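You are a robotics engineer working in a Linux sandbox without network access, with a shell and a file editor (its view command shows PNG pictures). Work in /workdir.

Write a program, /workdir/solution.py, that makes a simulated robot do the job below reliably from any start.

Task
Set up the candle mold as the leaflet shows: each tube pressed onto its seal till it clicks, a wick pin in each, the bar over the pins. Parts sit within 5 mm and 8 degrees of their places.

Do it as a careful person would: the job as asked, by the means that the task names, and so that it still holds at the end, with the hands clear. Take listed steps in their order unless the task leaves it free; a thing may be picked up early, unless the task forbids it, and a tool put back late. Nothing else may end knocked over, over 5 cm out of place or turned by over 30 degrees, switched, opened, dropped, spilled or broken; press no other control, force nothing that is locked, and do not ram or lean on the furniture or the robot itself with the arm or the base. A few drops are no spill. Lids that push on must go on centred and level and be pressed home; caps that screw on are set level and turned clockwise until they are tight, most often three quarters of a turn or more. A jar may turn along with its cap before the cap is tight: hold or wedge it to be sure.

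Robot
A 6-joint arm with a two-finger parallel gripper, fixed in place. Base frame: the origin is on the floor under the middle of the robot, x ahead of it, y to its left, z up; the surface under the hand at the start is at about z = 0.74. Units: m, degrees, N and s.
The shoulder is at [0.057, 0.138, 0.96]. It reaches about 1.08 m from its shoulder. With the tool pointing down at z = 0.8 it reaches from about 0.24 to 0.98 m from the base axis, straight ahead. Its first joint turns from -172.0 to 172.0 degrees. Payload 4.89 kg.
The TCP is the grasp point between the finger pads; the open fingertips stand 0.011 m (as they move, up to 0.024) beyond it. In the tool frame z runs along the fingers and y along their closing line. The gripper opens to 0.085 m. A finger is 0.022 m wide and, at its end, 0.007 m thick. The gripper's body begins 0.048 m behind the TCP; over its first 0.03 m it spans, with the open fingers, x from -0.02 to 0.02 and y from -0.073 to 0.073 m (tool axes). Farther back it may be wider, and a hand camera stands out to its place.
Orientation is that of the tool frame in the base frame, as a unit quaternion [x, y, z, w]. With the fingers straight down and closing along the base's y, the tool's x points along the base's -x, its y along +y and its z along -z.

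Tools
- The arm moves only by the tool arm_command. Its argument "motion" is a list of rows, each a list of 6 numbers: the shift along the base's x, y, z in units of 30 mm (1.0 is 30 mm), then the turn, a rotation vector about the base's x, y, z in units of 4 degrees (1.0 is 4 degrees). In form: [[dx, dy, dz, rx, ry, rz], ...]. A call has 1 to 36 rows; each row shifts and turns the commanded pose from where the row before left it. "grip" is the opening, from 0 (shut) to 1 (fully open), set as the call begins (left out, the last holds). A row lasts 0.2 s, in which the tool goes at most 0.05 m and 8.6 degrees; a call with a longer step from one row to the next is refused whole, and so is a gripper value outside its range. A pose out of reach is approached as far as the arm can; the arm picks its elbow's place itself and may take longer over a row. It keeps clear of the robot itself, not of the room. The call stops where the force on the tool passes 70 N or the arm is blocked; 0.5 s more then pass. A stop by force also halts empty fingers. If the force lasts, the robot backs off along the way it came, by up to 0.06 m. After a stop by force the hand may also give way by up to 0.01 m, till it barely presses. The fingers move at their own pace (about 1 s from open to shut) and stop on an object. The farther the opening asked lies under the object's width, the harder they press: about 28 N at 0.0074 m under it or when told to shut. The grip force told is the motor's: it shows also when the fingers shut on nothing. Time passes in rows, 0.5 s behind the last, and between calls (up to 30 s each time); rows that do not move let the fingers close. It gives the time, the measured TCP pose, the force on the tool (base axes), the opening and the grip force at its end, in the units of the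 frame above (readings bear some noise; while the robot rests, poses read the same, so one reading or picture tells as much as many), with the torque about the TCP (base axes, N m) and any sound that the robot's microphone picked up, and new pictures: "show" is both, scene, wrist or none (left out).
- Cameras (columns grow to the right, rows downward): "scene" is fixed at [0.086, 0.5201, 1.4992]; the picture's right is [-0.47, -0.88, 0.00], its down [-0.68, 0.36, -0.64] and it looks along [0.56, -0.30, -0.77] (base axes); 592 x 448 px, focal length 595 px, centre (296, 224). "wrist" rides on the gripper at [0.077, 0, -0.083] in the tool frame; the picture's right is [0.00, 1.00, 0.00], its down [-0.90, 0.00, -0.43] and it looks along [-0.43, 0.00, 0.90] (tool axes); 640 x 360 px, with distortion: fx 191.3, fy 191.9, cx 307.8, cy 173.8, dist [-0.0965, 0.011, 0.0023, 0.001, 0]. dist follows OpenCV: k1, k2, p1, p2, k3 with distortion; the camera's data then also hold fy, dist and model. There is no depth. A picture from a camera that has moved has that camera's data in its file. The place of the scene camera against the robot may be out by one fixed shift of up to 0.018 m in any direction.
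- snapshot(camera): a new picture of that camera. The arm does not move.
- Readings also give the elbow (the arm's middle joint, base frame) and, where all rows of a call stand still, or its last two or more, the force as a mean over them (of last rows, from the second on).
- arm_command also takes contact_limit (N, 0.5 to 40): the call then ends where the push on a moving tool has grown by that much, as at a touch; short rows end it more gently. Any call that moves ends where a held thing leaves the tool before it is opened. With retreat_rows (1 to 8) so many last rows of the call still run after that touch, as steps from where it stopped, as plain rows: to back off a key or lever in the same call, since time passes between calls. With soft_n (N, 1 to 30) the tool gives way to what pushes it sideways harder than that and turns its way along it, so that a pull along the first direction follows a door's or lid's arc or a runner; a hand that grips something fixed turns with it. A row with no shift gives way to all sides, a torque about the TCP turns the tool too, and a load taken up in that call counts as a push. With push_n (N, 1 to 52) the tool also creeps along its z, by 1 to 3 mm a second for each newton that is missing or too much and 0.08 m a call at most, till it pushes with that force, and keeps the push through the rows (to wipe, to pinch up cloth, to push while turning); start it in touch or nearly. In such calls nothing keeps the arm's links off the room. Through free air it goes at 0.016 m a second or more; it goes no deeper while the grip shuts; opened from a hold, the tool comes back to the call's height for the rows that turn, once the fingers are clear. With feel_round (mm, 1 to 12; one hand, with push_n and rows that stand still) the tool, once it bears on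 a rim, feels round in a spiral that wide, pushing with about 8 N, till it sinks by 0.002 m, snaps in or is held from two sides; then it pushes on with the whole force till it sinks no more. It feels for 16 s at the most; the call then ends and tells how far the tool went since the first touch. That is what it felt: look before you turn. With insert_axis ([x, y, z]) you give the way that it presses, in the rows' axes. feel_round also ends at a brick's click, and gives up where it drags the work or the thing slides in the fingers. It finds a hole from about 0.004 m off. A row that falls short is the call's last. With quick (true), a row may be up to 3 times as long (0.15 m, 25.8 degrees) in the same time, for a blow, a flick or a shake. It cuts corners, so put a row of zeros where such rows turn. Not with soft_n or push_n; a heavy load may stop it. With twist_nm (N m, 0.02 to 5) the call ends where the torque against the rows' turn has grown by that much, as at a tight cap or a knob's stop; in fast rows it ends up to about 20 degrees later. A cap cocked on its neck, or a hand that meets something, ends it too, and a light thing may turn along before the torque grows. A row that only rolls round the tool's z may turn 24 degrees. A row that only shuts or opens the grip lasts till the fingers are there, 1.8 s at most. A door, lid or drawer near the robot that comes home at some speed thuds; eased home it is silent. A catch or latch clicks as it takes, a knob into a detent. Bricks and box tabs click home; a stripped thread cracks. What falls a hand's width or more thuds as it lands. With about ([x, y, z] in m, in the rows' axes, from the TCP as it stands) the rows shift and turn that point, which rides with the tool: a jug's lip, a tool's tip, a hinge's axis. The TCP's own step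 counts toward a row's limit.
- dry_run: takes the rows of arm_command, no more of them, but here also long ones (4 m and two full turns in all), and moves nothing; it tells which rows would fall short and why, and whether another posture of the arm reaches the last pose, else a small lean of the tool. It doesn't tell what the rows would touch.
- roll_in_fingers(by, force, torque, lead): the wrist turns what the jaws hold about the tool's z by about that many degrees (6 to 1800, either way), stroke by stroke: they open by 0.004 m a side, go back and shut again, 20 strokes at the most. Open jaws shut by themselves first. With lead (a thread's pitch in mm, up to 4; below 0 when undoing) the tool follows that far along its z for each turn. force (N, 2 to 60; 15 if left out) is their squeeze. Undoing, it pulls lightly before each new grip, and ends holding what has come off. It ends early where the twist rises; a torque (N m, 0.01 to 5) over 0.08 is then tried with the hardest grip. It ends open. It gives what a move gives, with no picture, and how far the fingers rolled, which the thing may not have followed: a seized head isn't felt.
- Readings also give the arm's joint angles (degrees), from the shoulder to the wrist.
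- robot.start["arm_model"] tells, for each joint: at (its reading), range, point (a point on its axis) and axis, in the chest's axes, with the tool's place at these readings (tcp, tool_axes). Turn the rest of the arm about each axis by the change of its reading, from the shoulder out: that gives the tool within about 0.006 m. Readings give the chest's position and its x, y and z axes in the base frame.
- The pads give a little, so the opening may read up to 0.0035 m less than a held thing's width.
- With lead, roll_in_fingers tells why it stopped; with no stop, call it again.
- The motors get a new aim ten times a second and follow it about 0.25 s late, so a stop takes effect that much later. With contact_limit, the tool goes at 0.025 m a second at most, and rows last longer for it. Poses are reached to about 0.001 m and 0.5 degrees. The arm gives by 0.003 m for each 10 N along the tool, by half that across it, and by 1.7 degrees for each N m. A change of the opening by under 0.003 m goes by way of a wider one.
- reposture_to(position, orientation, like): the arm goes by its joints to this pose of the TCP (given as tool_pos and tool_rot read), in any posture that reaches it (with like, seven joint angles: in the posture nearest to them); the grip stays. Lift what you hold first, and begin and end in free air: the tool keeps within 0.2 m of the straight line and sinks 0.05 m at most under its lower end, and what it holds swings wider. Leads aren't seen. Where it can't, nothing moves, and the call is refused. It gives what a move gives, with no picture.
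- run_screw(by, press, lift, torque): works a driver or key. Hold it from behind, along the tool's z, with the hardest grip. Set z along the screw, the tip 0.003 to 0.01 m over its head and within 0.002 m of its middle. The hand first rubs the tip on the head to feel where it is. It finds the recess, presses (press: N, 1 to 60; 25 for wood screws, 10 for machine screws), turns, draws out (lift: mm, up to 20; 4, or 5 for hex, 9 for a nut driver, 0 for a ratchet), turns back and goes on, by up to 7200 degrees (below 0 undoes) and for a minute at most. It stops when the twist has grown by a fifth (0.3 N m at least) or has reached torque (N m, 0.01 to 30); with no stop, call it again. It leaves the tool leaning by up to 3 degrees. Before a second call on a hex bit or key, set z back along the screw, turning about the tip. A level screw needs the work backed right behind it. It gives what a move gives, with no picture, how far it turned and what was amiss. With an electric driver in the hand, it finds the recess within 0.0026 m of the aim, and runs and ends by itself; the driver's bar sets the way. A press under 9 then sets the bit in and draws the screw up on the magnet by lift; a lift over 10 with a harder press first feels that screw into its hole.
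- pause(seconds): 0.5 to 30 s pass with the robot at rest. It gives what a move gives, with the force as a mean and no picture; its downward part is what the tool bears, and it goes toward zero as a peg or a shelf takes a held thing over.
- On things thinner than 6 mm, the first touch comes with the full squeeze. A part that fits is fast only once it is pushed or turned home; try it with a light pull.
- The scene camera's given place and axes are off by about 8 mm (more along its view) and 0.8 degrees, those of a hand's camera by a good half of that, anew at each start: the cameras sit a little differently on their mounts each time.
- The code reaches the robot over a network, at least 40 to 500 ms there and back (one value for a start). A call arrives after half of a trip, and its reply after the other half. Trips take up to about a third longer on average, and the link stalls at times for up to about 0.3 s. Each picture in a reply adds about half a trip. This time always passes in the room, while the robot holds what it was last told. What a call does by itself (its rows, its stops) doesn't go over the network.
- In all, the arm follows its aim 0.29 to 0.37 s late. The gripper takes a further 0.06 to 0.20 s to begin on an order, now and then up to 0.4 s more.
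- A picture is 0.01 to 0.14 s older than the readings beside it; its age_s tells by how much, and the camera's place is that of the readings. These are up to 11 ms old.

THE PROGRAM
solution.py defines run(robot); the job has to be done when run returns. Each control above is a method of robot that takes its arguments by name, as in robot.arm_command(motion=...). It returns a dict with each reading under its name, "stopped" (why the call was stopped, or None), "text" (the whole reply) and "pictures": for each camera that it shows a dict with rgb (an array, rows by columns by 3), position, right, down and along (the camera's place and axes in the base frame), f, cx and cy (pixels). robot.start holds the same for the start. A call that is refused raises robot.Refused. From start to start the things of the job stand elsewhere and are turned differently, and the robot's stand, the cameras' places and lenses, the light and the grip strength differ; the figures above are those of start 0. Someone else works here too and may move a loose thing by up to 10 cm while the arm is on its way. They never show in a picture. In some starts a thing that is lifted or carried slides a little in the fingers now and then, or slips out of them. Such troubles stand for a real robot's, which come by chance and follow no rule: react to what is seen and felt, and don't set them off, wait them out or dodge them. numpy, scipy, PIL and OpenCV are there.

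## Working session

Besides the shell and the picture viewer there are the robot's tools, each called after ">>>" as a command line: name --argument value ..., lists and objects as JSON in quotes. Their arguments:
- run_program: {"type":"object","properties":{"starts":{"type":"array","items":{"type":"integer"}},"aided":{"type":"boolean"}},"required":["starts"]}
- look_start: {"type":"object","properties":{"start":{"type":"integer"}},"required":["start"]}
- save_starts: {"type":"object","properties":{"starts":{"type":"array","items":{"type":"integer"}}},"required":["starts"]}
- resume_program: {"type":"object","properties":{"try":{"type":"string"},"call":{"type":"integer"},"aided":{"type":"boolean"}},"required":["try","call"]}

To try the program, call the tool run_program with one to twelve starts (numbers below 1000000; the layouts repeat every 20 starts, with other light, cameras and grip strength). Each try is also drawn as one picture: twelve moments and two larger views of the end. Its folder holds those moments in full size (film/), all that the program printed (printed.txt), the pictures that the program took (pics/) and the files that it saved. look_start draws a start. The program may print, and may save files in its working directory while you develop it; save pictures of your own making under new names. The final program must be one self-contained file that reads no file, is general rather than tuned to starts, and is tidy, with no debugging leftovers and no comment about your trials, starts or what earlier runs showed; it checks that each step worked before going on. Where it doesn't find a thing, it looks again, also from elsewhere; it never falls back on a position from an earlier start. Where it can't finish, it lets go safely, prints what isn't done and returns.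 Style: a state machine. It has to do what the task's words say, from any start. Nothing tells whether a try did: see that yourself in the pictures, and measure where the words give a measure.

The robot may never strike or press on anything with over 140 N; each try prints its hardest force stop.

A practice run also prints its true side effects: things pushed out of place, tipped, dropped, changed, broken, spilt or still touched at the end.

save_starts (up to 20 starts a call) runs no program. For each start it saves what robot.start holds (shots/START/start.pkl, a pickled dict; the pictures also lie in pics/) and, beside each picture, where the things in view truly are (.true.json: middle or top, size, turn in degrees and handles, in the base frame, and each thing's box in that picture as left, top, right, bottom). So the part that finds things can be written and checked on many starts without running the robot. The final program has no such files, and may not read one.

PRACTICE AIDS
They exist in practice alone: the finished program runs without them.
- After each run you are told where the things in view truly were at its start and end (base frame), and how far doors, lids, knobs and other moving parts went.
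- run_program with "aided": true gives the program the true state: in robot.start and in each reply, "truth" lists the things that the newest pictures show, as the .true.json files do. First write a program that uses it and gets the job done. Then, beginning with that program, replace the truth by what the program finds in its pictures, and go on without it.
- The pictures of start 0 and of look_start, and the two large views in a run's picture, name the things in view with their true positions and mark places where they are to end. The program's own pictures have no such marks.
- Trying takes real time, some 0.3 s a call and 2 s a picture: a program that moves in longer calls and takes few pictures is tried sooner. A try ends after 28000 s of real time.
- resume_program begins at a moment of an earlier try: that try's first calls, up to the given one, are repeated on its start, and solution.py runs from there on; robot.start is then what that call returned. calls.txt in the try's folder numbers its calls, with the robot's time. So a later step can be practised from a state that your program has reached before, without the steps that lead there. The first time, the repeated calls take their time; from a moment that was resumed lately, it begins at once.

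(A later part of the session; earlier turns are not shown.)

```bash
cd /workdir; cat src/a_core.py src/b_fit.py
```

```text
"""Sets up the candle mold: a tube on each seal, a wick pin in each tube, the bar over the pins.

The hand camera is first calibrated on the mold's base. Each part is then found by fitting its
outline to the pictures, gripped where a model of the hand has room, measured again in the
fingers, set in its place by touch, and checked in a new picture.
Units are metres, degrees and newtons; poses are 4 x 4 matrices in the robot's base frame.
"""
import collections
import enum
import itertools
import re
from dataclasses import dataclass, replace

import cv2
import numpy as np
from scipy.ndimage import gaussian_filter1d, map_coordinates, maximum_filter, uniform_filter
from scipy.spatial.transform import Rotation

# The kit. A part's frame lies in the middle of its underside, with z up.
TABLE_Z = 0.74
PLATE = (0.234, 0.079, 0.012)
LABEL = (0.071, 0.010, -0.033)
SEAL_PITCH, SEAL_WIDTH, SEAL_HEIGHT = 0.075, 0.035, 0.008
SHAPES = ("round", "square", "six-sided")
SIDES = {"round": 32, "square": 4, "six-sided": 6}
TUBE_WIDTH, TUBE_HEIGHT = 0.040, 0.075
MOUTH_WIDTH, RIM_WIDTH = 0.0376, 0.0393
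FLANGE_WIDTH, FLANGE_OUTSIDE, FLANGE_HEIGHT = 0.0417, 0.044, 0.004
PIN_HEIGHT, FOOT_WIDTH, FOOT_HEIGHT, ROD_WIDTH = 0.104, 0.033, 0.002, 0.004
BAR = (0.210, 0.024, 0.014)
HOLE_WIDTH = 0.007
LEAFLET = (0.420, 0.193, 0.265)
LEAFLET_LEAN = 0.140

UP = np.array([0.0, 0.0, 1.0])
TOOL_DOWN = np.diag([-1.0, 1.0, -1.0])
FULL_OPENING = 0.085
CAMERA_IN_TOOL = np.array([0.077, 0.0, -0.083])


# ---------------------------------------------------------------- poses

def turn(vector):
    """The rotation matrix of a rotation vector in degrees."""
    return Rotation.from_rotvec(vector, degrees=True).as_matrix()


def turn_between(start, end):
    return Rotation.from_matrix(end[:3, :3] @ start[:3, :3].T).as_rotvec(degrees=True)


def make_pose(position, rotation=np.eye(3)):
    pose = np.eye(4)
    pose[:3, :3], pose[:3, 3] = rotation, position
    return pose


def upright(position, yaw=0.0):
    return make_pose(position, turn(UP * yaw))


def tool_pose(position, yaw, pitch=0.0):
    """Fingers down; a positive pitch swings the camera's side of the hand up."""
    return make_pose(position, turn(UP * yaw) @ TOOL_DOWN @ turn([0, pitch, 0]))


def shifted(pose, shift):
    return make_pose(pose[:3, 3] + shift, pose[:3, :3])


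def at_height(pose, z):
    return shifted(pose, UP * (z - pose[2, 3]))


def apply(pose, points):
    return np.asarray(points) @ pose[:3, :3].T + pose[:3, 3]


def inverse(pose):
    return make_pose(-pose[:3, :3].T @ pose[:3, 3], pose[:3, :3].T)


def yaw_of(pose):
    return np.degrees(np.arctan2(pose[1, 0], pose[0, 0]))


def tilt_of(pose):
    return np.degrees(np.arccos(np.clip(pose[2, 2], -1, 1)))


def wrap(angle, period=360.0):
    return (angle + period / 2) % period - period / 2


def apart(a, b):
    """The level distance between two poses."""
    return np.linalg.norm(a[:2, 3] - b[:2, 3])


def unit(vectors):
    return vectors / np.maximum(np.linalg.norm(vectors, axis=-1, keepdims=True), 1e-12)


def polygon(sides, width, z):
    """The corners of a regular polygon with flats facing along y, this wide across them."""
    angles = np.pi / 2 + (np.arange(sides) + 0.5) * 2 * np.pi / sides
    radius = width / 2 / np.cos(np.pi / sides)
    return np.c_[radius * np.cos(angles), radius * np.sin(angles), np.full(sides, z)]


def rectangle(length, width, z):
    return np.array([[1, 1, 0], [-1, 1, 0], [-1, -1, 0], [1, -1, 0]]) * [length / 2, width / 2, 0] + UP * z


# ---------------------------------------------------------------- the hand and the arm

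def way_out(tool):
    """The most upward direction in which the open fingers slide off what stands between them."""
    return unit(UP - tool[2, 1] * tool[:3, 1])


def finger_reach(opening):
    """How far the fingertips stand beyond the TCP."""
    return np.sqrt(0.0575 ** 2 - (opening / 2 - 0.0057) ** 2) - 0.033


def hand_spheres(opening, with_body=True):
    """Spheres (x, y, z, radius) in the tool frame that fill the gripper at this opening."""
    half, tip = opening / 2, finger_reach(opening)
    knuckle = 0.8 * (1 - opening / FULL_OPENING) - 0.13
    inner, outer = (half + 0.0075, tip - 0.0445), (half + 0.0255, tip - 0.051)
    crank = (0.0306 + 0.0318 * np.cos(knuckle), -0.0835 + 0.0318 * np.sin(knuckle))
    links = [((half + 0.0037, tip - 0.0037), (half + 0.0037, tip - 0.036), 0.0037, 0.011),
             ((half + 0.0090, tip - 0.0220), inner, 0.005, 0.011),
             ((half + 0.0090, tip - 0.0360), outer, 0.006, 0.0135),
             (outer, crank, 0.007, 0.0135),
             (crank, (0.0306, -0.0835), 0.008, 0.0135),
             (inner, (0.0132, -0.0775), 0.006, 0.0195)]
    spheres = []
    for start, end, radius, width in links:
        count = int(np.linalg.norm(np.subtract(end, start)) / (1.2 * radius)) + 2
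        for (y, z), x, side in itertools.product(np.linspace(start, end, count), (-1, 0, 1), (-1, 1)):
            spheres.append((x * (width - radius), side * y, z, radius))
    spheres += [(x, y, -0.078, 0.014) for x in (-0.014, 0, 0.014) for y in (-0.024, -0.008, 0.008, 0.024)]
    if with_body:
        spheres += [(0, 0, z, 0.042) for z in np.arange(-0.105, -0.29, -0.025)]
        boxes = ((0.050, -0.120), (0.072, -0.100), (0.090, -0.095), (0.086, -0.114), (-0.042, -0.100), (-0.042, -0.120))
        spheres += [(x, y, z, 0.018) for x, z in boxes for y in (-0.009, 0.009)]
    return np.array(spheres)


class Kinematics:
    """The arm's elbow-up posture for tool poses: whether it exists above the table, and where the links lie."""
    UPPER_ARM, FOREARM, SIDE, WRIST, HAND = 0.425, 0.392, 0.134, 0.100, 0.242
    HEADROOM = 0.06

    def __init__(self, start):
        self.shoulder = np.add(start["chest position"], start["arm_model"]["point"][0])

    def solve(self, poses):
        """For each pose: whether it is reached, the first and last joint's angle, the links' spheres."""
        poses = np.asarray(poses).reshape(-1, 4, 4)
        tool_x, tool_z = poses[:, :3, 0], poses[:, :3, 2]
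        centre = poses[:, :3, 3] - self.HAND * tool_z
        offset = centre - self.shoulder
        radius = np.hypot(offset[:, 0], offset[:, 1])
        swing = np.arctan2(offset[:, 1], offset[:, 0]) - np.arcsin(np.minimum(self.SIDE / radius, 1))
        side = np.c_[-np.sin(swing), np.cos(swing), 0 * swing]
        forward = unit(np.cross(tool_z, side))
        wrist = centre - self.WRIST * forward - self.SIDE * side
        span = np.linalg.norm(wrist - self.shoulder, axis=1, keepdims=True)
        along = unit(wrist - self.shoulder)
        foot = (span ** 2 + self.UPPER_ARM ** 2 - self.FOREARM ** 2) / (2 * span)
        rise = np.sqrt(np.maximum(self.UPPER_ARM ** 2 - foot ** 2, 0))
        elbow = self.shoulder + foot * along + rise * np.cross(along, side)
        roll = np.degrees(np.arctan2((np.cross(-forward, tool_x) * tool_z).sum(1), -(forward * tool_x).sum(1)))
        reached = ((span[:, 0] < self.UPPER_ARM + self.FOREARM - 0.012) & (span[:, 0] > 0.2) & (radius > 0.27)
                   & (np.abs(roll) < 165) & (np.abs((tool_z * side).sum(1)) < 0.85))
        links = [(centre + 0.015 * forward, centre - (self.WRIST + 0.02) * forward, 0.045, 5),
                 (wrist + self.SIDE * side, wrist - 0.015 * side, 0.043, 5),
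                 (wrist, elbow, 0.047, 10),
                 (elbow + 0.138 * side, (elbow + self.shoulder) / 2 + 0.138 * side, 0.062, 5)]
        spheres = np.stack([np.c_[a + t * (b - a), np.full(len(a), r)]
                            for a, b, r, n in links for t in np.linspace(0, 1, n)], 1)
        reached &= (spheres[..., 2] - spheres[..., 3]).min(1) > TABLE_Z + self.HEADROOM
        return reached, np.degrees(swing), roll, spheres


# ---------------------------------------------------------------- pictures

class View:
    """One picture with its camera, colour-balanced on the table."""
    TABLE_COLOUR = np.array([160.0, 190.0, 150.0], np.float32)

    def __init__(self, picture, correction=np.zeros(6), tool=None, opening=FULL_OPENING):
        axes = np.array([picture["right"], picture["down"], picture["along"]]).T
        self.given = make_pose(picture["position"], Rotation.from_matrix(axes).as_matrix())
        self.focal = np.array([picture["f"], picture.get("fy", picture["f"])])
        self.centre = np.array([picture["cx"], picture["cy"]]) - 0.5
        self.distortion = np.array(picture.get("dist", np.zeros(5)), float)
        self.tool, self.opening = tool, opening
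        rgb = picture["rgb"].astype(np.float32)
        green = rgb[..., 1] > 1.05 * np.maximum(rgb[..., 0], rgb[..., 2]) + 3
        if green.mean() > 0.03:
            rgb *= self.TABLE_COLOUR / np.percentile(rgb[green], 60, axis=0).astype(np.float32)
        self.rgb = rgb
        self.correct(correction)

    def correct(self, correction):
        """Applies a correction of the camera's place: a shift and a turn in its own axes."""
        self.pose = self.given @ make_pose(correction[:3], turn(correction[3:]))
        self.eye = self.pose[:3, 3]
        self.clear = np.zeros(self.rgb.shape[:2], np.uint8)
        self.clear[3:-3, 3:-3] = 1
        if self.tool is not None:
            spheres = hand_spheres(self.opening, with_body=False)
            centres = apply(self.tool, spheres[:, :3])
            for pixel, radius in zip(self.project(centres), spheres[:, 3] * self.scale(centres)):
                cv2.circle(self.clear, np.round(pixel).astype(int), int(radius + 2), 0, -1)

    def project(self, points):
        local = (np.asarray(points) - self.eye) @ self.pose[:3, :3]
        depth = np.maximum(local[..., 2], 1e-3)
        x, y = local[..., 0] / depth, local[..., 1] / depth
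        k1, k2, p1, p2, k3 = self.distortion
        r2 = np.minimum(x * x + y * y, 9.0)
        gain = 1 + r2 * (k1 + r2 * (k2 + r2 * k3))
        pixels = np.stack([x * gain + 2 * p1 * x * y + p2 * (r2 + 2 * x * x),
                           y * gain + p1 * (r2 + 2 * y * y) + 2 * p2 * x * y], -1)
        return np.where((r2 < 9.0)[..., None], pixels * self.focal + self.centre, -1e3)

    def scale(self, points):
        """Pixels a metre at these points."""
        return self.focal[0] / np.maximum((np.asarray(points) - self.eye) @ self.pose[:3, 2], 0.02)

    def on_plane(self, pixels, z):
        """Where the pixels' rays meet a level plane; not a number where they miss it."""
        matrix = np.array([[self.focal[0], 0, self.centre[0]], [0, self.focal[1], self.centre[1]], [0, 0, 1]])
        flat = cv2.undistortPointsIter(np.array(pixels, float).reshape(-1, 1, 2), matrix, self.distortion,
                                       None, None, (cv2.TERM_CRITERIA_COUNT, 30, 0)).reshape(-1, 2)
        rays = np.c_[flat, np.ones(len(flat))] @ self.pose[:3, :3].T
        return self.eye + rays * ((z - self.eye[2]) / np.where(rays[:, 2] < -0.05, rays[:, 2], np.nan))[:, None]

    def shows(self, pixels):
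        """Which pixels lie in the picture and are not hidden by the fingers."""
        height, width = self.clear.shape
        index = np.round(pixels).astype(int)
        return self.clear[np.clip(index[..., 1], 0, height - 1), np.clip(index[..., 0], 0, width - 1)] > 0

    def colours(self, pixels):
        return np.stack([map_coordinates(self.rgb[..., c], [pixels[..., 1], pixels[..., 0]], order=1, mode="nearest")
                         for c in range(3)], -1)


def is_red(rgb):
    return (rgb[..., 0] > 1.55 * rgb[..., 1]) & (rgb[..., 0] > 1.6 * rgb[..., 2]) & (rgb[..., 0] > 70)


def is_blue(rgb):
    return (rgb[..., 2] > 1.08 * rgb[..., 0]) & (rgb[..., 2] > 0.92 * rgb[..., 1])


def is_table(rgb):
    return (rgb[..., 1] > 1.08 * rgb[..., 0]) & (rgb[..., 1] > 1.13 * rgb[..., 2]) & (rgb[..., 1] > 70)


def find_base(view):
    """The base's rough pose, from three red seals in a row on a blue plate on the table, or None."""
    top = TABLE_Z + PLATE[2] + SEAL_HEIGHT / 2
    count, _, stats, pixels = cv2.connectedComponentsWithStats(is_red(view.rgb).astype(np.uint8))
    spots = [(point, area) for point, area in zip(view.on_plane(pixels, top), stats[:, cv2.CC_STAT_AREA])
             if area > 25 and 0.25 < area / (SEAL_WIDTH * view.scale(point)) ** 2 < 1.8]
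    plate = np.array([[x, y, PLATE[2]] for x in (-0.105, -0.0375, 0.0375, 0.105) for y in (-0.02, 0, 0.02)])
    around = np.array([[x, y, 0] for x in np.linspace(-0.12, 0.12, 9) for y in (-0.065, 0.06)])
    label = np.array([[x, LABEL[2] + y, PLATE[2]] for x in np.linspace(-0.03, 0.03, 9) for y in (-0.003, 0, 0.003)])
    best, best_score = None, 1.0
    for (a, _), (b, _), (c, _) in itertools.permutations(spots, 3):
        if abs(np.linalg.norm(c - a) / (2 * SEAL_PITCH) - 1) > 0.12 or np.linalg.norm((a + c) / 2 - b) > 0.007:
            continue
        pose = at_height(upright((a + b + c) / 3, np.degrees(np.arctan2(c[1] - a[1], c[0] - a[0]))), TABLE_Z)
        on_plate, on_table, on_label = (view.colours(view.project(apply(pose, p))) for p in (plate, around, label))
        score = is_blue(on_plate).mean() + is_table(on_table).mean() + on_label[:, 0].mean() / 500
        if is_blue(on_plate).mean() > 0.5 and is_table(on_table).mean() > 0.4 and score > best_score:
            best, best_score = pose, score
    return best


# ---------------------------------------------------------------- outlines and their fit

@dataclass
class Edge:
    """Points of a part's outline. One of the colour mixes drops outward there, or peaks in a line of this width."""
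    points: np.ndarray
    tangents: np.ndarray
    mixes: list
    contrast: float
    width: float = 0.0
    inside: np.ndarray = None

    def only(self, chosen):
        return replace(self, points=self.points[chosen], tangents=self.tangents[chosen], inside=self.inside[chosen])


@dataclass
class Match:
    """A fitted pose. For each edge: the share in sight, of that the share found, and how closely it fits (0 to 1)."""
    pose: np.ndarray
    seen: np.ndarray
    found: np.ndarray
    closeness: np.ndarray
    correction: np.ndarray


def trace(corners, spacing, mixes=(), contrast=0, width=0.0):
    """The edge along a closed convex loop of corners."""
    sides = np.roll(corners, -1, 0) - corners
    counts = np.maximum(np.round(np.linalg.norm(sides, axis=1) / spacing), 1).astype(int)
    index = np.repeat(np.arange(len(corners)), counts)
    share = (np.arange(len(index)) - (np.cumsum(counts) - counts)[index] + 0.5) / counts[index]
    return Edge(corners[index] + sides[index] * share[:, None], unit(sides[index]), mixes, contrast, width,
                np.tile(corners.mean(0), (len(index), 1)))


def joined(edges):
    """One edge of several that look alike."""
    return replace(edges[0], **{name: np.vstack([getattr(edge, name) for edge in edges])
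                                for name in ("points", "tangents", "inside")})


def facing(edge, eye):
    """How squarely the outer wall along a level edge faces the eye, from -1 to 1."""
    return (np.cross(edge.tangents, UP) * unit(eye - edge.points)).sum(1)


def silhouette(corners, eye):
    """The loop of a convex body's corners that bounds it as seen from the eye."""
    rays = corners - eye
    along = unit(rays.mean(0))
    right = unit(np.cross(along, [0.61, 0.79, 0.03]))
    flat = np.c_[rays @ right, rays @ np.cross(along, right)] / np.maximum(rays @ along, 1e-3)[:, None]
    return corners[cv2.convexHull((1000 * flat).astype(np.float32), returnPoints=False).ravel()]


def seal_offset(shape):
    return np.array([(SHAPES.index(shape) - 1) * SEAL_PITCH, 0, 0])


def base_outline(eye):
    edges = []
    for shape in SHAPES:
        rings = ((SEAL_WIDTH, 0), (SEAL_WIDTH, SEAL_HEIGHT - 0.003), (SEAL_WIDTH - 0.005, SEAL_HEIGHT))
        seal = np.vstack([polygon(SIDES[shape], width, PLATE[2] + z) for width, z in rings]) + seal_offset(shape)
        edges.append(trace(silhouette(seal, eye), 0.003, [(0.35, 0, -1)], 5))
    edges.append(trace(rectangle(LABEL[0], LABEL[1], PLATE[2]) + [0, LABEL[2], 0], 0.004, [(0, 1, 0)], 10))
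    plate = np.vstack([rectangle(*PLATE[:2], z) for z in (0, PLATE[2] - 0.001)])
    return edges + [trace(silhouette(plate, eye), 0.008, [(0, -1, 0.95)], 3)]


def tube_outline(shape):
    """The step from the dark inside to the rim, the bright rim, and the near side of the foot's flange."""
    sides, extra = SIDES[shape], 0.0007 if shape == "round" else 0
    mouth = trace(polygon(sides, MOUTH_WIDTH + extra, TUBE_HEIGHT - 0.001), 0.004, [(-0.3, -0.4, -0.3)], 7)
    rim = trace(polygon(sides, RIM_WIDTH + extra, TUBE_HEIGHT - 0.001), 0.004, [(0.4, 0, 0.6)], 5, 0.002)
    flange = trace(polygon(sides, FLANGE_WIDTH, 0.002), 0.004, [(0.4, 0, 0.6)], 5, 0.002)

    def outline(eye):
        return [mouth, rim, flange.only(facing(flange, eye) > 0.05)]
    return outline


def pin_outline(eye):
    """The brass foot and the rod."""
    rod = np.outer(np.linspace(0.025, PIN_HEIGHT - 0.008, 16), UP)
    return [trace(polygon(32, FOOT_WIDTH, FOOT_HEIGHT), 0.004, [(0.8, 0.2, -1), (0.6, 0, 0)], 9),
            Edge(rod, np.tile(UP, (len(rod), 1)), [(0.3, 0.2, -1)], 5, ROD_WIDTH)]


def pin_top_outline(eye):
    """The end of the rod, which stands out of the tube and the bar."""
    rod = np.outer(np.linspace(PIN_HEIGHT - 0.02, PIN_HEIGHT - 0.005, 8), UP)
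    return [Edge(rod, np.tile(UP, (len(rod), 1)), [(0.5, 0.3, -1)], 6, ROD_WIDTH)]


def bar_outline(eye):
    """The top face and its three holes."""
    holes = [trace(polygon(12, HOLE_WIDTH, BAR[2]) + seal_offset(shape), 0.004, [(-1, 0, 0.4)], 7) for shape in SHAPES]
    return [trace(rectangle(*BAR), 0.005, [(1, -0.2, -0.6)], 7), joined(holes)]


def leaflet_face():
    half, _, height = LEAFLET[0] / 2, *LEAFLET[1:]
    return np.array([[-half, 0, 0], [half, 0, 0], [half, LEAFLET_LEAN, height], [-half, LEAFLET_LEAN, height]])


def leaflet_outline(eye):
    return [trace(leaflet_face(), 0.01, [(1, 0, 0)], 8)]


def search_edge(view, edge, pose, reach):
    """Looks across an edge, up to reach pixels: its points in sight, how far off it lies, and if it shows."""
    points = apply(pose, edge.points)
    pixels = view.project(points)
    in_sight = view.shows(pixels)
    points, pixels = points[in_sight], pixels[in_sight]
    if not len(points):
        return points, np.zeros((0, 3)), np.zeros(0), np.zeros(0, bool)
    moves = (view.project(points[:, None] + 1e-4 * np.eye(3)) - pixels[:, None]) / 1e-4
    tangents = unit(np.einsum("ni,nij->nj", edge.tangents[in_sight] @ pose[:3, :3].T, moves))
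    normals = tangents[:, ::-1] * [1, -1]
    if not edge.width:
        normals *= np.sign(((pixels - view.project(apply(pose, edge.inside[in_sight]))) * normals).sum(1))[:, None]
    blur = max(0.7, 0.42 * edge.width * np.median(view.scale(points)))
    steps = np.arange(-np.ceil(reach + 3 * blur), np.ceil(reach + 3 * blur) + 0.1, 0.5)
    profiles = view.colours(pixels[:, None] + normals[:, None] * steps[:, None]) @ np.transpose(edge.mixes)
    profiles -= profiles.mean(1, keepdims=True)
    order = 2 if edge.width else 1
    response = -gaussian_filter1d(profiles, 2 * blur, axis=1, order=order, mode="nearest").min(2) * (2 * blur) ** order
    peaks = np.zeros_like(response)
    peaks[:, 1:-1] = (response[:, 1:-1] >= response[:, :-2]) & (response[:, 1:-1] > response[:, 2:])
    ranked = peaks * response * (np.abs(steps) <= reach) * np.exp(-0.5 * (steps / reach) ** 2)
    rows, best = np.arange(len(points)), np.clip(ranked.argmax(1), 1, len(steps) - 2)
    before, top, after = (response[rows, best + k] for k in (-1, 0, 1))
    offsets = steps[best] + 0.25 * np.clip((before - after) / np.minimum(before - 2 * top + after, -1e-6), -1, 1)
    shown = (ranked[rows, best] > 0) & (top > 0.7 * edge.contrast)
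    return points, np.einsum("nij,nj->ni", moves, normals), offsets, shown


def without_blur(errors):
    """An edge's errors in pixels, less the small common part that a soft picture causes."""
    return errors - np.clip(np.median(errors), -0.8, 0.8) if len(errors) > 10 else errors


def fit(outline, pose, views, freedom, reaches=(5, 3, 2, 1.5), axes=np.eye(3), pivot=None, camera_freedom=None):
    """Moves a pose till its outline lies on the pictures' edges.

    freedom: how far it may be off, as three shifts along the axes and three turns about the pivot.
    With camera_freedom, a correction of the camera's place that all views share is fitted too.
    """
    pivot = pose[:3, 3] if pivot is None else pivot
    freedom = np.r_[freedom, np.zeros(6) if camera_freedom is None else camera_freedom]
    start, total = pose, np.zeros(12)
    for reach in reaches:
        slopes, offsets, slack, tally = [], [], [], []
        for view in views:
            edges = outline(apply(inverse(pose), view.eye))
            for edge in edges:
                points, normals, offset, shown = search_edge(view, edge, pose, reach)
                camera = view.given[:3, :3]
                slope = np.c_[normals @ axes, np.radians(np.cross(points - pivot - axes @ total[:3], normals)) @ axes,
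                              -normals @ camera, -np.radians(np.cross(points - view.eye, normals)) @ camera]
                slopes.append(slope[shown] * freedom)
                offsets.append(offset[shown])
                slack.append(0.6 + 0.0004 * view.scale(points[shown]))
                tally.append((len(edge.points), len(points), shown.sum()))
        slopes, offsets, step = np.vstack(slopes), np.concatenate(offsets), np.zeros(12)
        for spread in (reach, reach / 2, reach / 3, reach / 4):
            weights = 3 / (1 + ((offsets - slopes @ step) / spread) ** 2) ** 2
            step = np.linalg.solve((slopes.T * weights) @ slopes + np.eye(12),
                                   (slopes.T * weights) @ offsets - total / np.maximum(freedom, 1e-12))
        total += step * freedom
        rotation = turn(axes @ total[3:6])
        pose = make_pose(pivot + axes @ total[:3] + rotation @ (start[:3, 3] - pivot), rotation @ start[:3, :3])
        if camera_freedom is not None:
            for view in views:
                view.correct(total[6:])
    tally = np.array(tally)
    ends = np.cumsum(tally[:-1, 2])
    errors = [np.abs(without_blur(error)) / allowed
              for error, allowed in zip(np.split(offsets - slopes @ step, ends), slack)]
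    columns = tally[:, 0], tally[:, 1], [(e < 1).sum() for e in errors], [np.exp(-2 * e ** 2).sum() for e in errors]
    count, seen, found, closeness = (np.reshape(column, (len(views), -1)).sum(0) for column in columns)
    return Match(pose, seen / np.maximum(count, 1), *np.array([found, closeness]) / np.maximum(seen, 1), total[6:])


def find_leaflet(views, base):
    """The pose of the leaflet's lower edge, looked for behind the base, or None."""
    face = leaflet_face()
    border = trace(face, 0.025)
    outward = np.cross(border.tangents, unit(np.cross(face[1] - face[0], face[3] - face[0])))
    places = list(itertools.product(np.arange(-0.2, 0.21, 0.015), np.arange(0.07, 0.30, 0.01), range(-16, 17, 4)))
    poses = base @ np.array([upright([x, y, 0], yaw) for x, y, yaw in places])
    score = np.zeros(len(poses))
    for view in views:
        paper = (view.rgb.min(2) > 0.75 * view.rgb.max(2)) & (view.rgb[..., 0] > 0.98 * view.rgb[..., 1])
        paper &= view.rgb[..., 1] > 175
        sides = []
        for points in (border.points - 0.01 * outward, border.points + 0.012 * outward):
            pixels = view.project(np.einsum("pij,nj->pni", poses[:, :3, :3], points) + poses[:, None, :3, 3])
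            on_paper = map_coordinates(paper.astype(float), [pixels[..., 1], pixels[..., 0]], order=0)
            sides.append((on_paper, view.shows(pixels)))
        score += ((sides[0][0] - sides[1][0]) * (sides[0][1] & sides[1][1])).mean(1)
    match = fit(leaflet_outline, poses[score.argmax()], views, (0.01, 0.01, 0, 0, 0, 5), (8, 5, 3, 3))
    return match.pose if score.max() > 0.12 * len(views) else None
```

```bash
cd /workdir; cat src/c_find.py src/c_fallen.py src/d_space.py
```

```text
# ---------------------------------------------------------------- the parts

@dataclass(eq=False)
class Kind:
    """A kind of part. period: the turn after which it looks the same, 0 for any turn.

    loops: its convex pieces as (corners, height). sure: the shares of its first two edges that must show.
    """
    name: str
    outline: object
    loops: list
    period: float
    width: float
    height: float
    sure: tuple


TUBES = [Kind(f"{shape} tube", tube_outline(shape), [(polygon(min(SIDES[shape], 12), FLANGE_WIDTH, 0), TUBE_HEIGHT)],
              period, TUBE_WIDTH, TUBE_HEIGHT, (0.55, 0.55)) for shape, period in zip(SHAPES, (0, 90, 60))]
PIN = Kind("wick pin", pin_outline, [(polygon(8, FOOT_WIDTH, 0), FOOT_HEIGHT), (polygon(6, ROD_WIDTH, 0), PIN_HEIGHT)],
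           0, ROD_WIDTH, PIN_HEIGHT, (0.45, 0.45))
WICK_BAR = Kind("wick bar", bar_outline, [(rectangle(*BAR[:2], 0), BAR[2])], 180, BAR[1], BAR[2], (0.6, 0.4))


@dataclass(eq=False)
class Part:
    kind: Kind
    pose: np.ndarray
    quality: float = 1.0
    fallen: bool = False

    @property
    def middle(self):
        return apply(self.pose, UP * self.kind.height / 2)


def is_sure(kind, match):
    return match.seen[0] > 0.25 and (match.found[:2] > kind.sure).all()


def is_as_expected(match):
    """A milder test, for a close picture of a part whose place is known."""
    return match.seen[0] > 0.25 and match.found[:2].min() > 0.35 and np.sort(match.found)[-2:].mean() > 0.6


def likely_places(kind, views, frame, extent, count):
    """Upright poses around a frame where the kind's first edge lies on steps of colour in the pictures."""
    cell = 0.002
    edge = kind.outline(UP)[0]
    xs, ys = (np.arange(-half, half, cell) for half in extent)
    points = apply(frame, np.stack(np.broadcast_arrays(xs, ys[:, None], edge.points[0, 2]), -1))
    slopes, weights = np.zeros((2, len(ys), len(xs)), np.float32), np.zeros((len(ys), len(xs)), np.float32)
    for view in views:
        pixels = view.project(points).astype(np.float32)
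        level = cv2.remap(view.rgb @ np.float32(edge.mixes[0]), pixels, None, cv2.INTER_LINEAR)
        slope = np.array(np.gradient(cv2.GaussianBlur(level, (0, 0), 0.7)))[::-1]
        weight = view.shows(pixels) * np.clip(view.scale(points) / 250 - 0.7, 0, 1)
        slopes += weight * slope / (np.hypot(*slope) + 0.5 * edge.contrast)
        weights += weight
    slopes /= np.maximum(weights, 0.5)
    size = int(np.linalg.norm(edge.points[:, :2], axis=1).max() / cell) + 3
    yaws = np.arange(0, kind.period or 1, 150 / size)
    scores = np.zeros((len(yaws), len(ys), len(xs)), np.float32)
    for score, yaw in zip(scores, yaws):
        spots = np.round(edge.points @ turn(UP * yaw).T / cell).astype(int) + size
        inward = np.cross(UP, edge.tangents) @ turn(UP * yaw).T
        for slope, component in zip(slopes, inward.T):
            kernel = np.zeros((2 * size + 1, 2 * size + 1), np.float32)
            np.add.at(kernel, (spots[:, 1], spots[:, 0]), component / len(spots))
            score += cv2.filter2D(slope, -1, kernel, borderType=cv2.BORDER_CONSTANT)
    best, best_yaw = scores.max(0), yaws[scores.argmax(0)]
    peaks = np.argwhere((best == maximum_filter(best, 15)) & (best > 0.3))
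    peaks = sorted(peaks, key=lambda peak: -best[tuple(peak)])[:count]
    return [frame @ upright([xs[j], ys[i], 0], best_yaw[i, j]) for i, j in peaks]


def fit_standing(kind, pose, views):
    return fit(kind.outline, pose, views, (0.005, 0.005, 0, 0, 0, 8 if kind.period else 0), (4, 2.5, 1.5))


def find_standing(kinds, views, frame, extent, may_stand):
    """The parts that stand upright around a frame, the best fitting first, no two in one place."""
    def sure_parts(guesses):
        matches = [(kind, fit_standing(kind, pose, views)) for kind, pose in guesses if may_stand(pose)]
        return [Part(kind, match.pose, match.closeness[:2].mean()) for kind, match in matches if is_sure(kind, match)]

    offers = sure_parts((kind, pose) for kind in kinds
                        for pose in likely_places(kind, views, frame, extent, 9 if kind is PIN else 4))
    offers += sure_parts([(kind, tube.pose @ upright(np.zeros(3), yaw))
                          for tube in offers if tube.kind in TUBES for kind in TUBES if kind in kinds
                          and not any(other.kind is kind and apart(other.pose, tube.pose) < 0.01 for other in offers)
                          for yaw in np.arange(0, kind.period or 1, 20)])
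    parts = []
    for offer in sorted(offers, key=lambda offer: -offer.quality):
        alike = sum(part.kind is offer.kind for part in parts)
        if alike < (3 if offer.kind is PIN else 1) and all(apart(part.pose, offer.pose) > 0.02 for part in parts):
            parts.append(offer)
    return parts


def fit_held(kind, hold, view):
    """Where a part sits in the fingers now, given where it sat before, or None. Both are poses in the tool frame.

    Between flat pads it can only slide along them, mostly downward, and swing about their closing line.
    """
    closing, tcp = view.tool[:3, 1], view.tool[:3, 3]
    axes = np.c_[np.cross(closing, way_out(view.tool)), closing, way_out(view.tool)]

    def attempt(shift, sink, swing, freedom, reaches):
        guess = make_pose(tcp + axes @ [shift, 0, -sink], turn(closing * swing)) @ shifted(view.tool @ hold, -tcp)
        return fit(kind.outline, guess, [view], freedom, reaches, axes, tcp)

    def quality(match):
        return (match.closeness * match.seen).mean()

    kept = attempt(0, 0, 0, (0.0003, 0.0005, 0.003, 0.3, 0.3 if kind is PIN else 1.0, 0.5), (4, 2.5, 1.5, 1.5))
    if not (is_as_expected(kept) and kept.found.mean() > 0.75):
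        sinks = [attempt(0, sink, 0, (0.0005, 0.0005, 0.004, 0.3, 0.5, 0.5), (6, 4, 2.5, 1.5))
                 for sink in np.arange(-0.012, 0.037, 0.004)]
        swings = [attempt(*guess, (0.003, 0.0005, 0.004, 0.3, 5, 0.5), (8, 5, 3, 1.5))
                  for guess in itertools.product((-0.004, 0.004), (0, 0.008, 0.016), range(-21, 22, 7))]
        for other in (max(sinks, key=quality), max(swings, key=quality)):
            kept = other if quality(other) > quality(kept) + 0.08 else kept
    return inverse(view.tool) @ kept.pose if is_as_expected(kept) else None


# ---------------------------------------------------------------- parts that have fallen

def likeness(kind, rgb):
    """How much each pixel has the colour of bare metal, brass or wood, from 0 to 1."""
    red, green, blue = np.moveaxis(rgb + 5, -1, 0)
    warmth, greenness = (red - blue) / (red + blue), 2 * green / (red + blue) - 1
    if kind in TUBES:
        neutral, mirroring = np.clip((0.15 - np.abs(greenness)) / 0.06, 0, 1), np.clip((165 - green) / 40, 0, 0.8)
        return np.maximum(neutral, mirroring) * (warmth > -0.075) * (warmth < 0.11)
    warm = np.clip((warmth - 0.1) / 0.1, 0, 1) * ~is_red(rgb)
    return warm * (warmth < 0.45) * (red > green) if kind is WICK_BAR else warm


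def fallen_outline(kind):
    """The outline of a part in any pose: its silhouette, and what tells its ends or faces apart."""
    def tube(eye):
        sides = min(SIDES[SHAPES[TUBES.index(kind)]], 24)
        mixes = [(0.2, 0.2, 0.2), (-0.2, -0.2, -0.2), (0.9, -1.8, 0.9), (-0.9, 1.8, -0.9)]
        corners = polygon(sides, TUBE_WIDTH, 0)
        faces = facing(trace(corners, 1), eye) > 0
        ridges = corners[faces != np.roll(faces, 1) if sides > 6 else faces | np.roll(faces, 1)]
        points = (ridges[:, None] + np.outer(np.arange(0.008, TUBE_HEIGHT, 0.006), UP)).reshape(-1, 3)
        edges = [Edge(points, np.tile(UP, (len(points), 1)), mixes, 5, inside=points + [1, 2, 0])]
        for width, z, end_on in ((FLANGE_OUTSIDE, 0, eye[2] < 0), (TUBE_WIDTH, TUBE_HEIGHT, eye[2] > TUBE_HEIGHT)):
            end = trace(polygon(sides, width, z), 0.005, mixes, 5)
            edges.append(end.only(end_on | (facing(end, eye) > 0)))
        crease = trace(polygon(sides, TUBE_WIDTH + 0.001, FLANGE_HEIGHT), 0.003, [(-0.3, -0.4, -0.3)], 4, 0.001)
        return [joined(edges), crease.only((facing(crease, eye) > 0.4) & (eye[2] > 0.005))]

    def pin(eye):
        foot = np.vstack([polygon(24, FOOT_WIDTH, z) for z in (0, FOOT_HEIGHT)])
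        return [trace(silhouette(foot, eye), 0.004, [(0.8, 0.2, -1)], 7), pin_outline(eye)[1]]

    def bar(eye):
        box = np.vstack([rectangle(*BAR[:2], z) for z in (0, BAR[2])])
        holes = bar_outline(eye)[1]
        return [trace(silhouette(box, eye), 0.006, [(1, -0.6, -0.4)], 5), holes.only(unit(eye - holes.points)[:, 2] > 0.3)]
    return pin if kind is PIN else bar if kind is WICK_BAR else tube


def fit_fallen(kind, pose, views):
    """Fits a part freely, from each of the poses that fill about the same space as this one."""
    middle, outline = make_pose(UP * kind.height / 2), fallen_outline(kind)
    if kind is WICK_BAR:
        turns = [turn([roll, 0, 0]) for roll in range(0, 360, 30)]
    else:
        turns = [turn([flip, 0, 0]) @ turn(UP * roll) for flip in ((0,) if kind is PIN else (0, 180))
                 for roll in np.arange(0, kind.period or 1, 15)]
    freedom = (0.006, 0.006, 0.006, 8, 8, 12 if kind.period else 0)
    guesses = [pose @ middle @ make_pose(np.zeros(3), rotation) @ inverse(middle) for rotation in turns]
    matches = [fit(outline, guess, views, freedom, (8, 5, 3, 2, 1.5), guess[:3, :3], (guess @ middle)[:3, 3])
               for guess in guesses]
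    return max(matches, key=lambda match: match.closeness[0] + 0.4 * (match.closeness[1] - 0.45) * (match.seen[1] > 0))


def colour_votes(kind, views, points):
    """For each point, the share of the pictures in which it has the kind's colour."""
    votes, counts = np.zeros((2, len(points)))
    for view in views:
        pixels = view.project(points)
        shown = view.shows(pixels) & (view.scale(points) > 350)
        column, row = np.round(pixels[shown]).astype(int).T
        votes[shown] += cv2.dilate(likeness(kind, view.rgb), np.ones((2, 2) if kind is PIN else (1, 1)))[row, column]
        counts += shown
    return votes / np.maximum(counts + 0.5, 3)


def probe_points(kind):
    """Points within a part, and points in the air around it, reckoned from its middle."""
    inner, outer = [], []
    for corners, height in kind.loops:
        ring = trace(corners, 0.02).points
        outward = unit(ring * [0.02 if kind is WICK_BAR else 1, 1, 0])
        for z in np.linspace(0.001, height - 0.001, int(height / 0.025) + 2):
            inner.append(ring - 0.002 * outward + UP * z)
            outer.append(ring + 0.012 * outward + UP * z)
    return np.vstack(inner) - UP * kind.height / 2, np.vstack(outer) - UP * kind.height / 2


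def likely_poses(kind, views, frame, extent, known, count=4):
    """Poses in which a part fills space that has its colour in all pictures and that no known thing takes up."""
    cell, random = 0.004, np.random.default_rng(0)
    low, high = np.array([-extent[0], -extent[1], -0.006]), np.array([*extent, 0.2])
    grid = np.stack(np.meshgrid(*(np.arange(a, b, cell) for a, b in zip(low, high)), indexing="ij"), -1)
    points = apply(frame, grid.reshape(-1, 3))
    votes = colour_votes(kind, views, points) * (grid[..., 2].ravel() > -0.004)
    filled = votes.copy()
    for prism in known:
        likely = np.flatnonzero(filled > 0.2)
        filled[likely[prism.distance(points[likely]) < 0.002]] = 0
    votes, filled = votes.reshape(grid.shape[:3]), filled.reshape(grid.shape[:3])
    inner, outer = probe_points(kind)

    def mean_at(volume, probes, centres, rotations):
        spots = probes @ rotations.as_matrix().transpose(0, 2, 1) + centres[:, None]
        return map_coordinates(volume, np.moveaxis((spots - low) / cell, -1, 0), order=1).mean(1)

    blobs = uniform_filter(filled, max(int(0.7 * kind.width / cell), 2), mode="constant")
    blobs -= 0.5 * uniform_filter(votes, 21) + grid[..., 2]
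    offers = []
    while len(offers) < 2 * count and blobs.max() > 0.25:
        seed = grid[np.unravel_index(blobs.argmax(), blobs.shape)]
        rotations = Rotation.from_quat(random.normal(size=(6000, 4)))
        centres = seed - rotations.apply(inner[random.integers(len(inner), size=6000)] * random.random((6000, 1)) ** 0.3)
        for spread in (1.0, 0.7, 0.5, 0.3, 0.2, 0.1):
            score = mean_at(filled, inner, centres, rotations) - 0.6 * mean_at(votes, outer, centres, rotations)
            best = np.repeat(np.argsort(-score)[:int(60 * spread)], 30)
            pose = make_pose(centres[best[0]], rotations[best[0]].as_matrix())
            centres = centres[best] + random.normal(0, 0.006 * spread, (len(best), 3))
            rotations = Rotation.from_rotvec(random.normal(0, 0.15 * spread, (len(best), 3))) * rotations[best]
        repeated = any(np.linalg.norm((other - pose)[:3, 3]) < 0.012 for _, other in offers)
        offers.append((score.max() - pose[2, 3] - repeated, pose))
        for spot in (seed, *apply(pose, inner)):
            near = np.round((spot - low) / cell).astype(int)
            blobs[tuple(slice(max(i - 5, 0), max(i + 6, 0)) for i in near)] = 0
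    offers.sort(key=lambda offer: -offer[0])
    return [frame @ pose @ make_pose(-UP * kind.height / 2) for score, pose in offers[:count] if score > 0.1]


def is_sure_fallen(match):
    return match.seen[0] > 0.3 and match.closeness[0] > 0.42 and match.found[1] > 0.3


def find_fallen(kinds, views, frame, extent, known):
    """The parts of these kinds that show in any pose, the best fitting first."""
    matches = [(kind, fit_fallen(kind, pose, views)) for kind in kinds
               for pose in likely_poses(kind, views, frame, extent, known)]
    parts = [Part(kind, match.pose, match.closeness[0], True) for kind, match in matches if is_sure_fallen(match)]
    return sorted(parts, key=lambda part: -part.quality)


def find_perched(kinds, views, base):
    """The tubes that stand on the base or on another tube, straight or askew, the best fitting first."""
    mouth, parts = make_pose(UP * TUBE_HEIGHT), []
    for kind, z in itertools.product([kind for kind in kinds if kind in TUBES], (0.008, 0.017, PLATE[2] + TUBE_HEIGHT)):
        freedom = (0.005, 0.005, 0.005, 5, 5, 8 if kind.period else 0)
        for pose in likely_places(kind, views, shifted(base, UP * z), (0.17, 0.09), 4):
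            for lean in (np.zeros(3), *polygon(4, 16, 0)):
                guess = pose @ mouth @ make_pose(np.zeros(3), turn(lean)) @ inverse(mouth)
                match = fit(kind.outline, guess, views, freedom, (6, 4, 2.5, 1.5), pivot=(pose @ mouth)[:3, 3])
                if is_sure(kind, match) and match.closeness.mean() > 0.55:
                    parts.append(Part(kind, match.pose, match.closeness.mean(), True))
    return sorted(parts, key=lambda part: -part.quality)


# ---------------------------------------------------------------- room for the hand

class Prism:
    """An obstacle: a convex loop of corners, counter-clockwise in its frame, drawn up to a height."""

    def __init__(self, pose, corners, height):
        self.to_local = inverse(pose)
        self.low, self.high = corners[0, 2], corners[0, 2] + height
        sides = np.roll(corners, -1, 0) - corners
        self.normals = unit(sides[:, 1::-1] * [1, -1])
        self.offsets = (self.normals * corners[:, :2]).sum(1)
        self.corners = apply(pose, np.vstack([corners, corners + UP * height]))

    def distance(self, points):
        local = apply(self.to_local, points)
        across = (local[:, :2] @ self.normals.T - self.offsets).max(1)
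        along = np.maximum(self.low - local[:, 2], local[:, 2] - self.high)
        return np.hypot(np.maximum(across, 0), np.maximum(along, 0)) + np.minimum(np.maximum(across, along), 0)


def slab(top):
    """Everything below a height."""
    return Prism(np.eye(4), rectangle(6, 6, 0), top)


def leaflet_prism(pose, left, right):
    """The leaflet's wedge, drawn out between two places along its lower edge."""
    _, depth, height = LEAFLET
    profile = np.array([[-0.005, 0, 0], [depth, 0, 0], [depth, height + 0.004, 0], [LEAFLET_LEAN - 0.005, height + 0.004, 0]])
    return Prism(pose @ make_pose([left, 0, 0], np.roll(np.eye(3), 1, 0)), profile, right - left)


def prisms_of(part):
    return [Prism(part.pose, corners, height) for corners, height in part.kind.loops]


def spheres_of(kind, hold):
    """Spheres in the tool frame that fill a held part."""
    cell = 0.009
    centres = []
    for corners, height in kind.loops:
        ring = trace(corners * max(1 - cell / np.linalg.norm(corners[:, 1], np.inf) / 2, 0.1), cell).points
        centres += [ring + UP * z for z in np.linspace(cell / 2, max(height - cell / 2, cell / 2), int(height / 0.015) + 1)]
        centres.append(ring / 2 + UP * cell / 2)
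    centres = apply(hold, np.vstack(centres))
    return np.c_[centres, np.full(len(centres), 0.6 * cell)]


def glide(start, end, spin=None, stride=0.03, swivel=6.0):
    """The poses of a straight move that eases in and out. spin: its whole turn about the vertical."""
    spin = wrap(yaw_of(end) - yaw_of(start)) if spin is None else spin
    shift, lean = end[:3, 3] - start[:3, 3], turn_between(start, upright(np.zeros(3), -spin) @ end)
    length = max(np.linalg.norm(shift) / stride, (abs(spin) + np.linalg.norm(lean)) / swivel)
    count = int(length) + 3 if length > 0.3 else 1
    speeds = np.minimum(np.minimum(np.arange(count) + 1, count - np.arange(count)), 3)
    return [make_pose(start[:3, 3] + t * shift, turn(UP * spin * t) @ turn(lean * t) @ start[:3, :3])
            for t in np.cumsum(speeds) / speeds.sum()]


def level_ways(start, end, hubs):
    """Ways as lists of poses: straight, or up, across, perhaps by way of a hub, and down."""
    yield [start, end]
    for z in np.arange(max(start[2, 3], end[2, 3]), 1.2, 0.015):
        first, last = at_height(start, z), at_height(end, z)
        yield [start, first, last, end]
        for over in (np.r_[hub[:2], z] for hub in hubs):
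            yield [start, first, make_pose(over, start[:3, :3]), make_pose(over, end[:3, :3]), last, end]


def slanting_ways(start, end, count=150):
    """Ways for the edge of the arm's reach: a short lift at each end, and a random pose between them."""
    random = np.random.default_rng(0)
    for _ in range(count):
        near = (start, end)[random.integers(2)]
        between = shifted(near, random.uniform((-0.2, -0.2, 0), (0.2, 0.2, 0.25)))
        first, last = (shifted(pose, UP * random.uniform(0, 0.1)) for pose in (start, end))
        yield [start, first, between, last, end]


class Space:
    """Tells how much room the arm and the hand, with what it carries, have among obstacles."""
    AMPLE = 0.03

    def __init__(self, kinematics, obstacles, opening, load=np.zeros((0, 4))):
        self.kinematics, self.obstacles = kinematics, obstacles
        self.spheres = np.vstack([hand_spheres(opening), load])

    def room(self, poses):
        """The least gap at each tool pose, up to AMPLE; -1 where the pose is out of reach."""
        poses = np.asarray(poses).reshape(-1, 4, 4)
        reached, _, _, links = self.kinematics.solve(poses)
        centres = self.spheres[:, :3] @ poses[:, :3, :3].transpose(0, 2, 1) + poses[:, None, :3, 3]
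        centres = np.concatenate([centres, links[..., :3]], 1)
        radii = np.broadcast_to(np.r_[self.spheres[:, 3], links[0, :, 3]], centres.shape[:2])
        gaps = np.full(radii.shape, self.AMPLE)
        lows, highs = (centres + sign * (radii[..., None] + self.AMPLE) for sign in (-1, 1))
        for obstacle in self.obstacles:
            near = ((lows < obstacle.corners.max(0)) & (highs > obstacle.corners.min(0))).all(-1)
            gaps[near] = np.minimum(gaps[near], obstacle.distance(centres[near]) - radii[near])
        return np.where(reached, gaps.min(1), -1)

    def lowest(self, poses):
        """The height of the hand's lowest point at a tool pose, or at each of several."""
        return (poses[..., 2, :3] @ self.spheres[:, :3].T - self.spheres[:, 3]).min(-1) + poses[..., 2, 3]

    def spin(self, start, end):
        """The turn about the vertical between two poses that keeps the last joint within its range."""
        _, swing, roll, _ = self.kinematics.solve([start, end])
        by_joints = np.diff(swing - roll)[0]
        return by_joints + wrap(yaw_of(end) - yaw_of(start) - by_joints)

    def passes(self, start, end, margin):
        """Whether a straight move keeps the margin. Going up or down it may be as tight as at its lower end."""
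        room = self.room([start, *glide(start, end, self.spin(start, end), stride=0.012, swivel=5)])
        if apart(start, end) < 0.004 and np.linalg.norm(turn_between(start, end)) < 3:
            margin = min(margin, room[0 if start[2, 3] < end[2, 3] else -1] - 0.003)
        return room.min() >= max(margin, -0.5)

    def route(self, start, end, hubs=(), stride=0.03):
        """The poses of a short way with room to spare, or None."""
        ways = [way for family in (level_ways(start, end, hubs), slanting_ways(start, end))
                for way in sorted(family, key=lambda way: np.linalg.norm(np.diff(way, axis=0)[:, :3, 3], axis=1).sum())]
        for margin, way in itertools.product((0.016, 0.009, 0.004), ways):
            legs = [(a, b) for a, b in zip(way, way[1:]) if not np.allclose(a, b)]
            if all(self.passes(a, b, margin) for a, b in sorted(legs, key=lambda leg: -apart(*leg))):
                return [pose for a, b in legs for pose in glide(a, b, self.spin(a, b), stride)] + [end]
        return None
```

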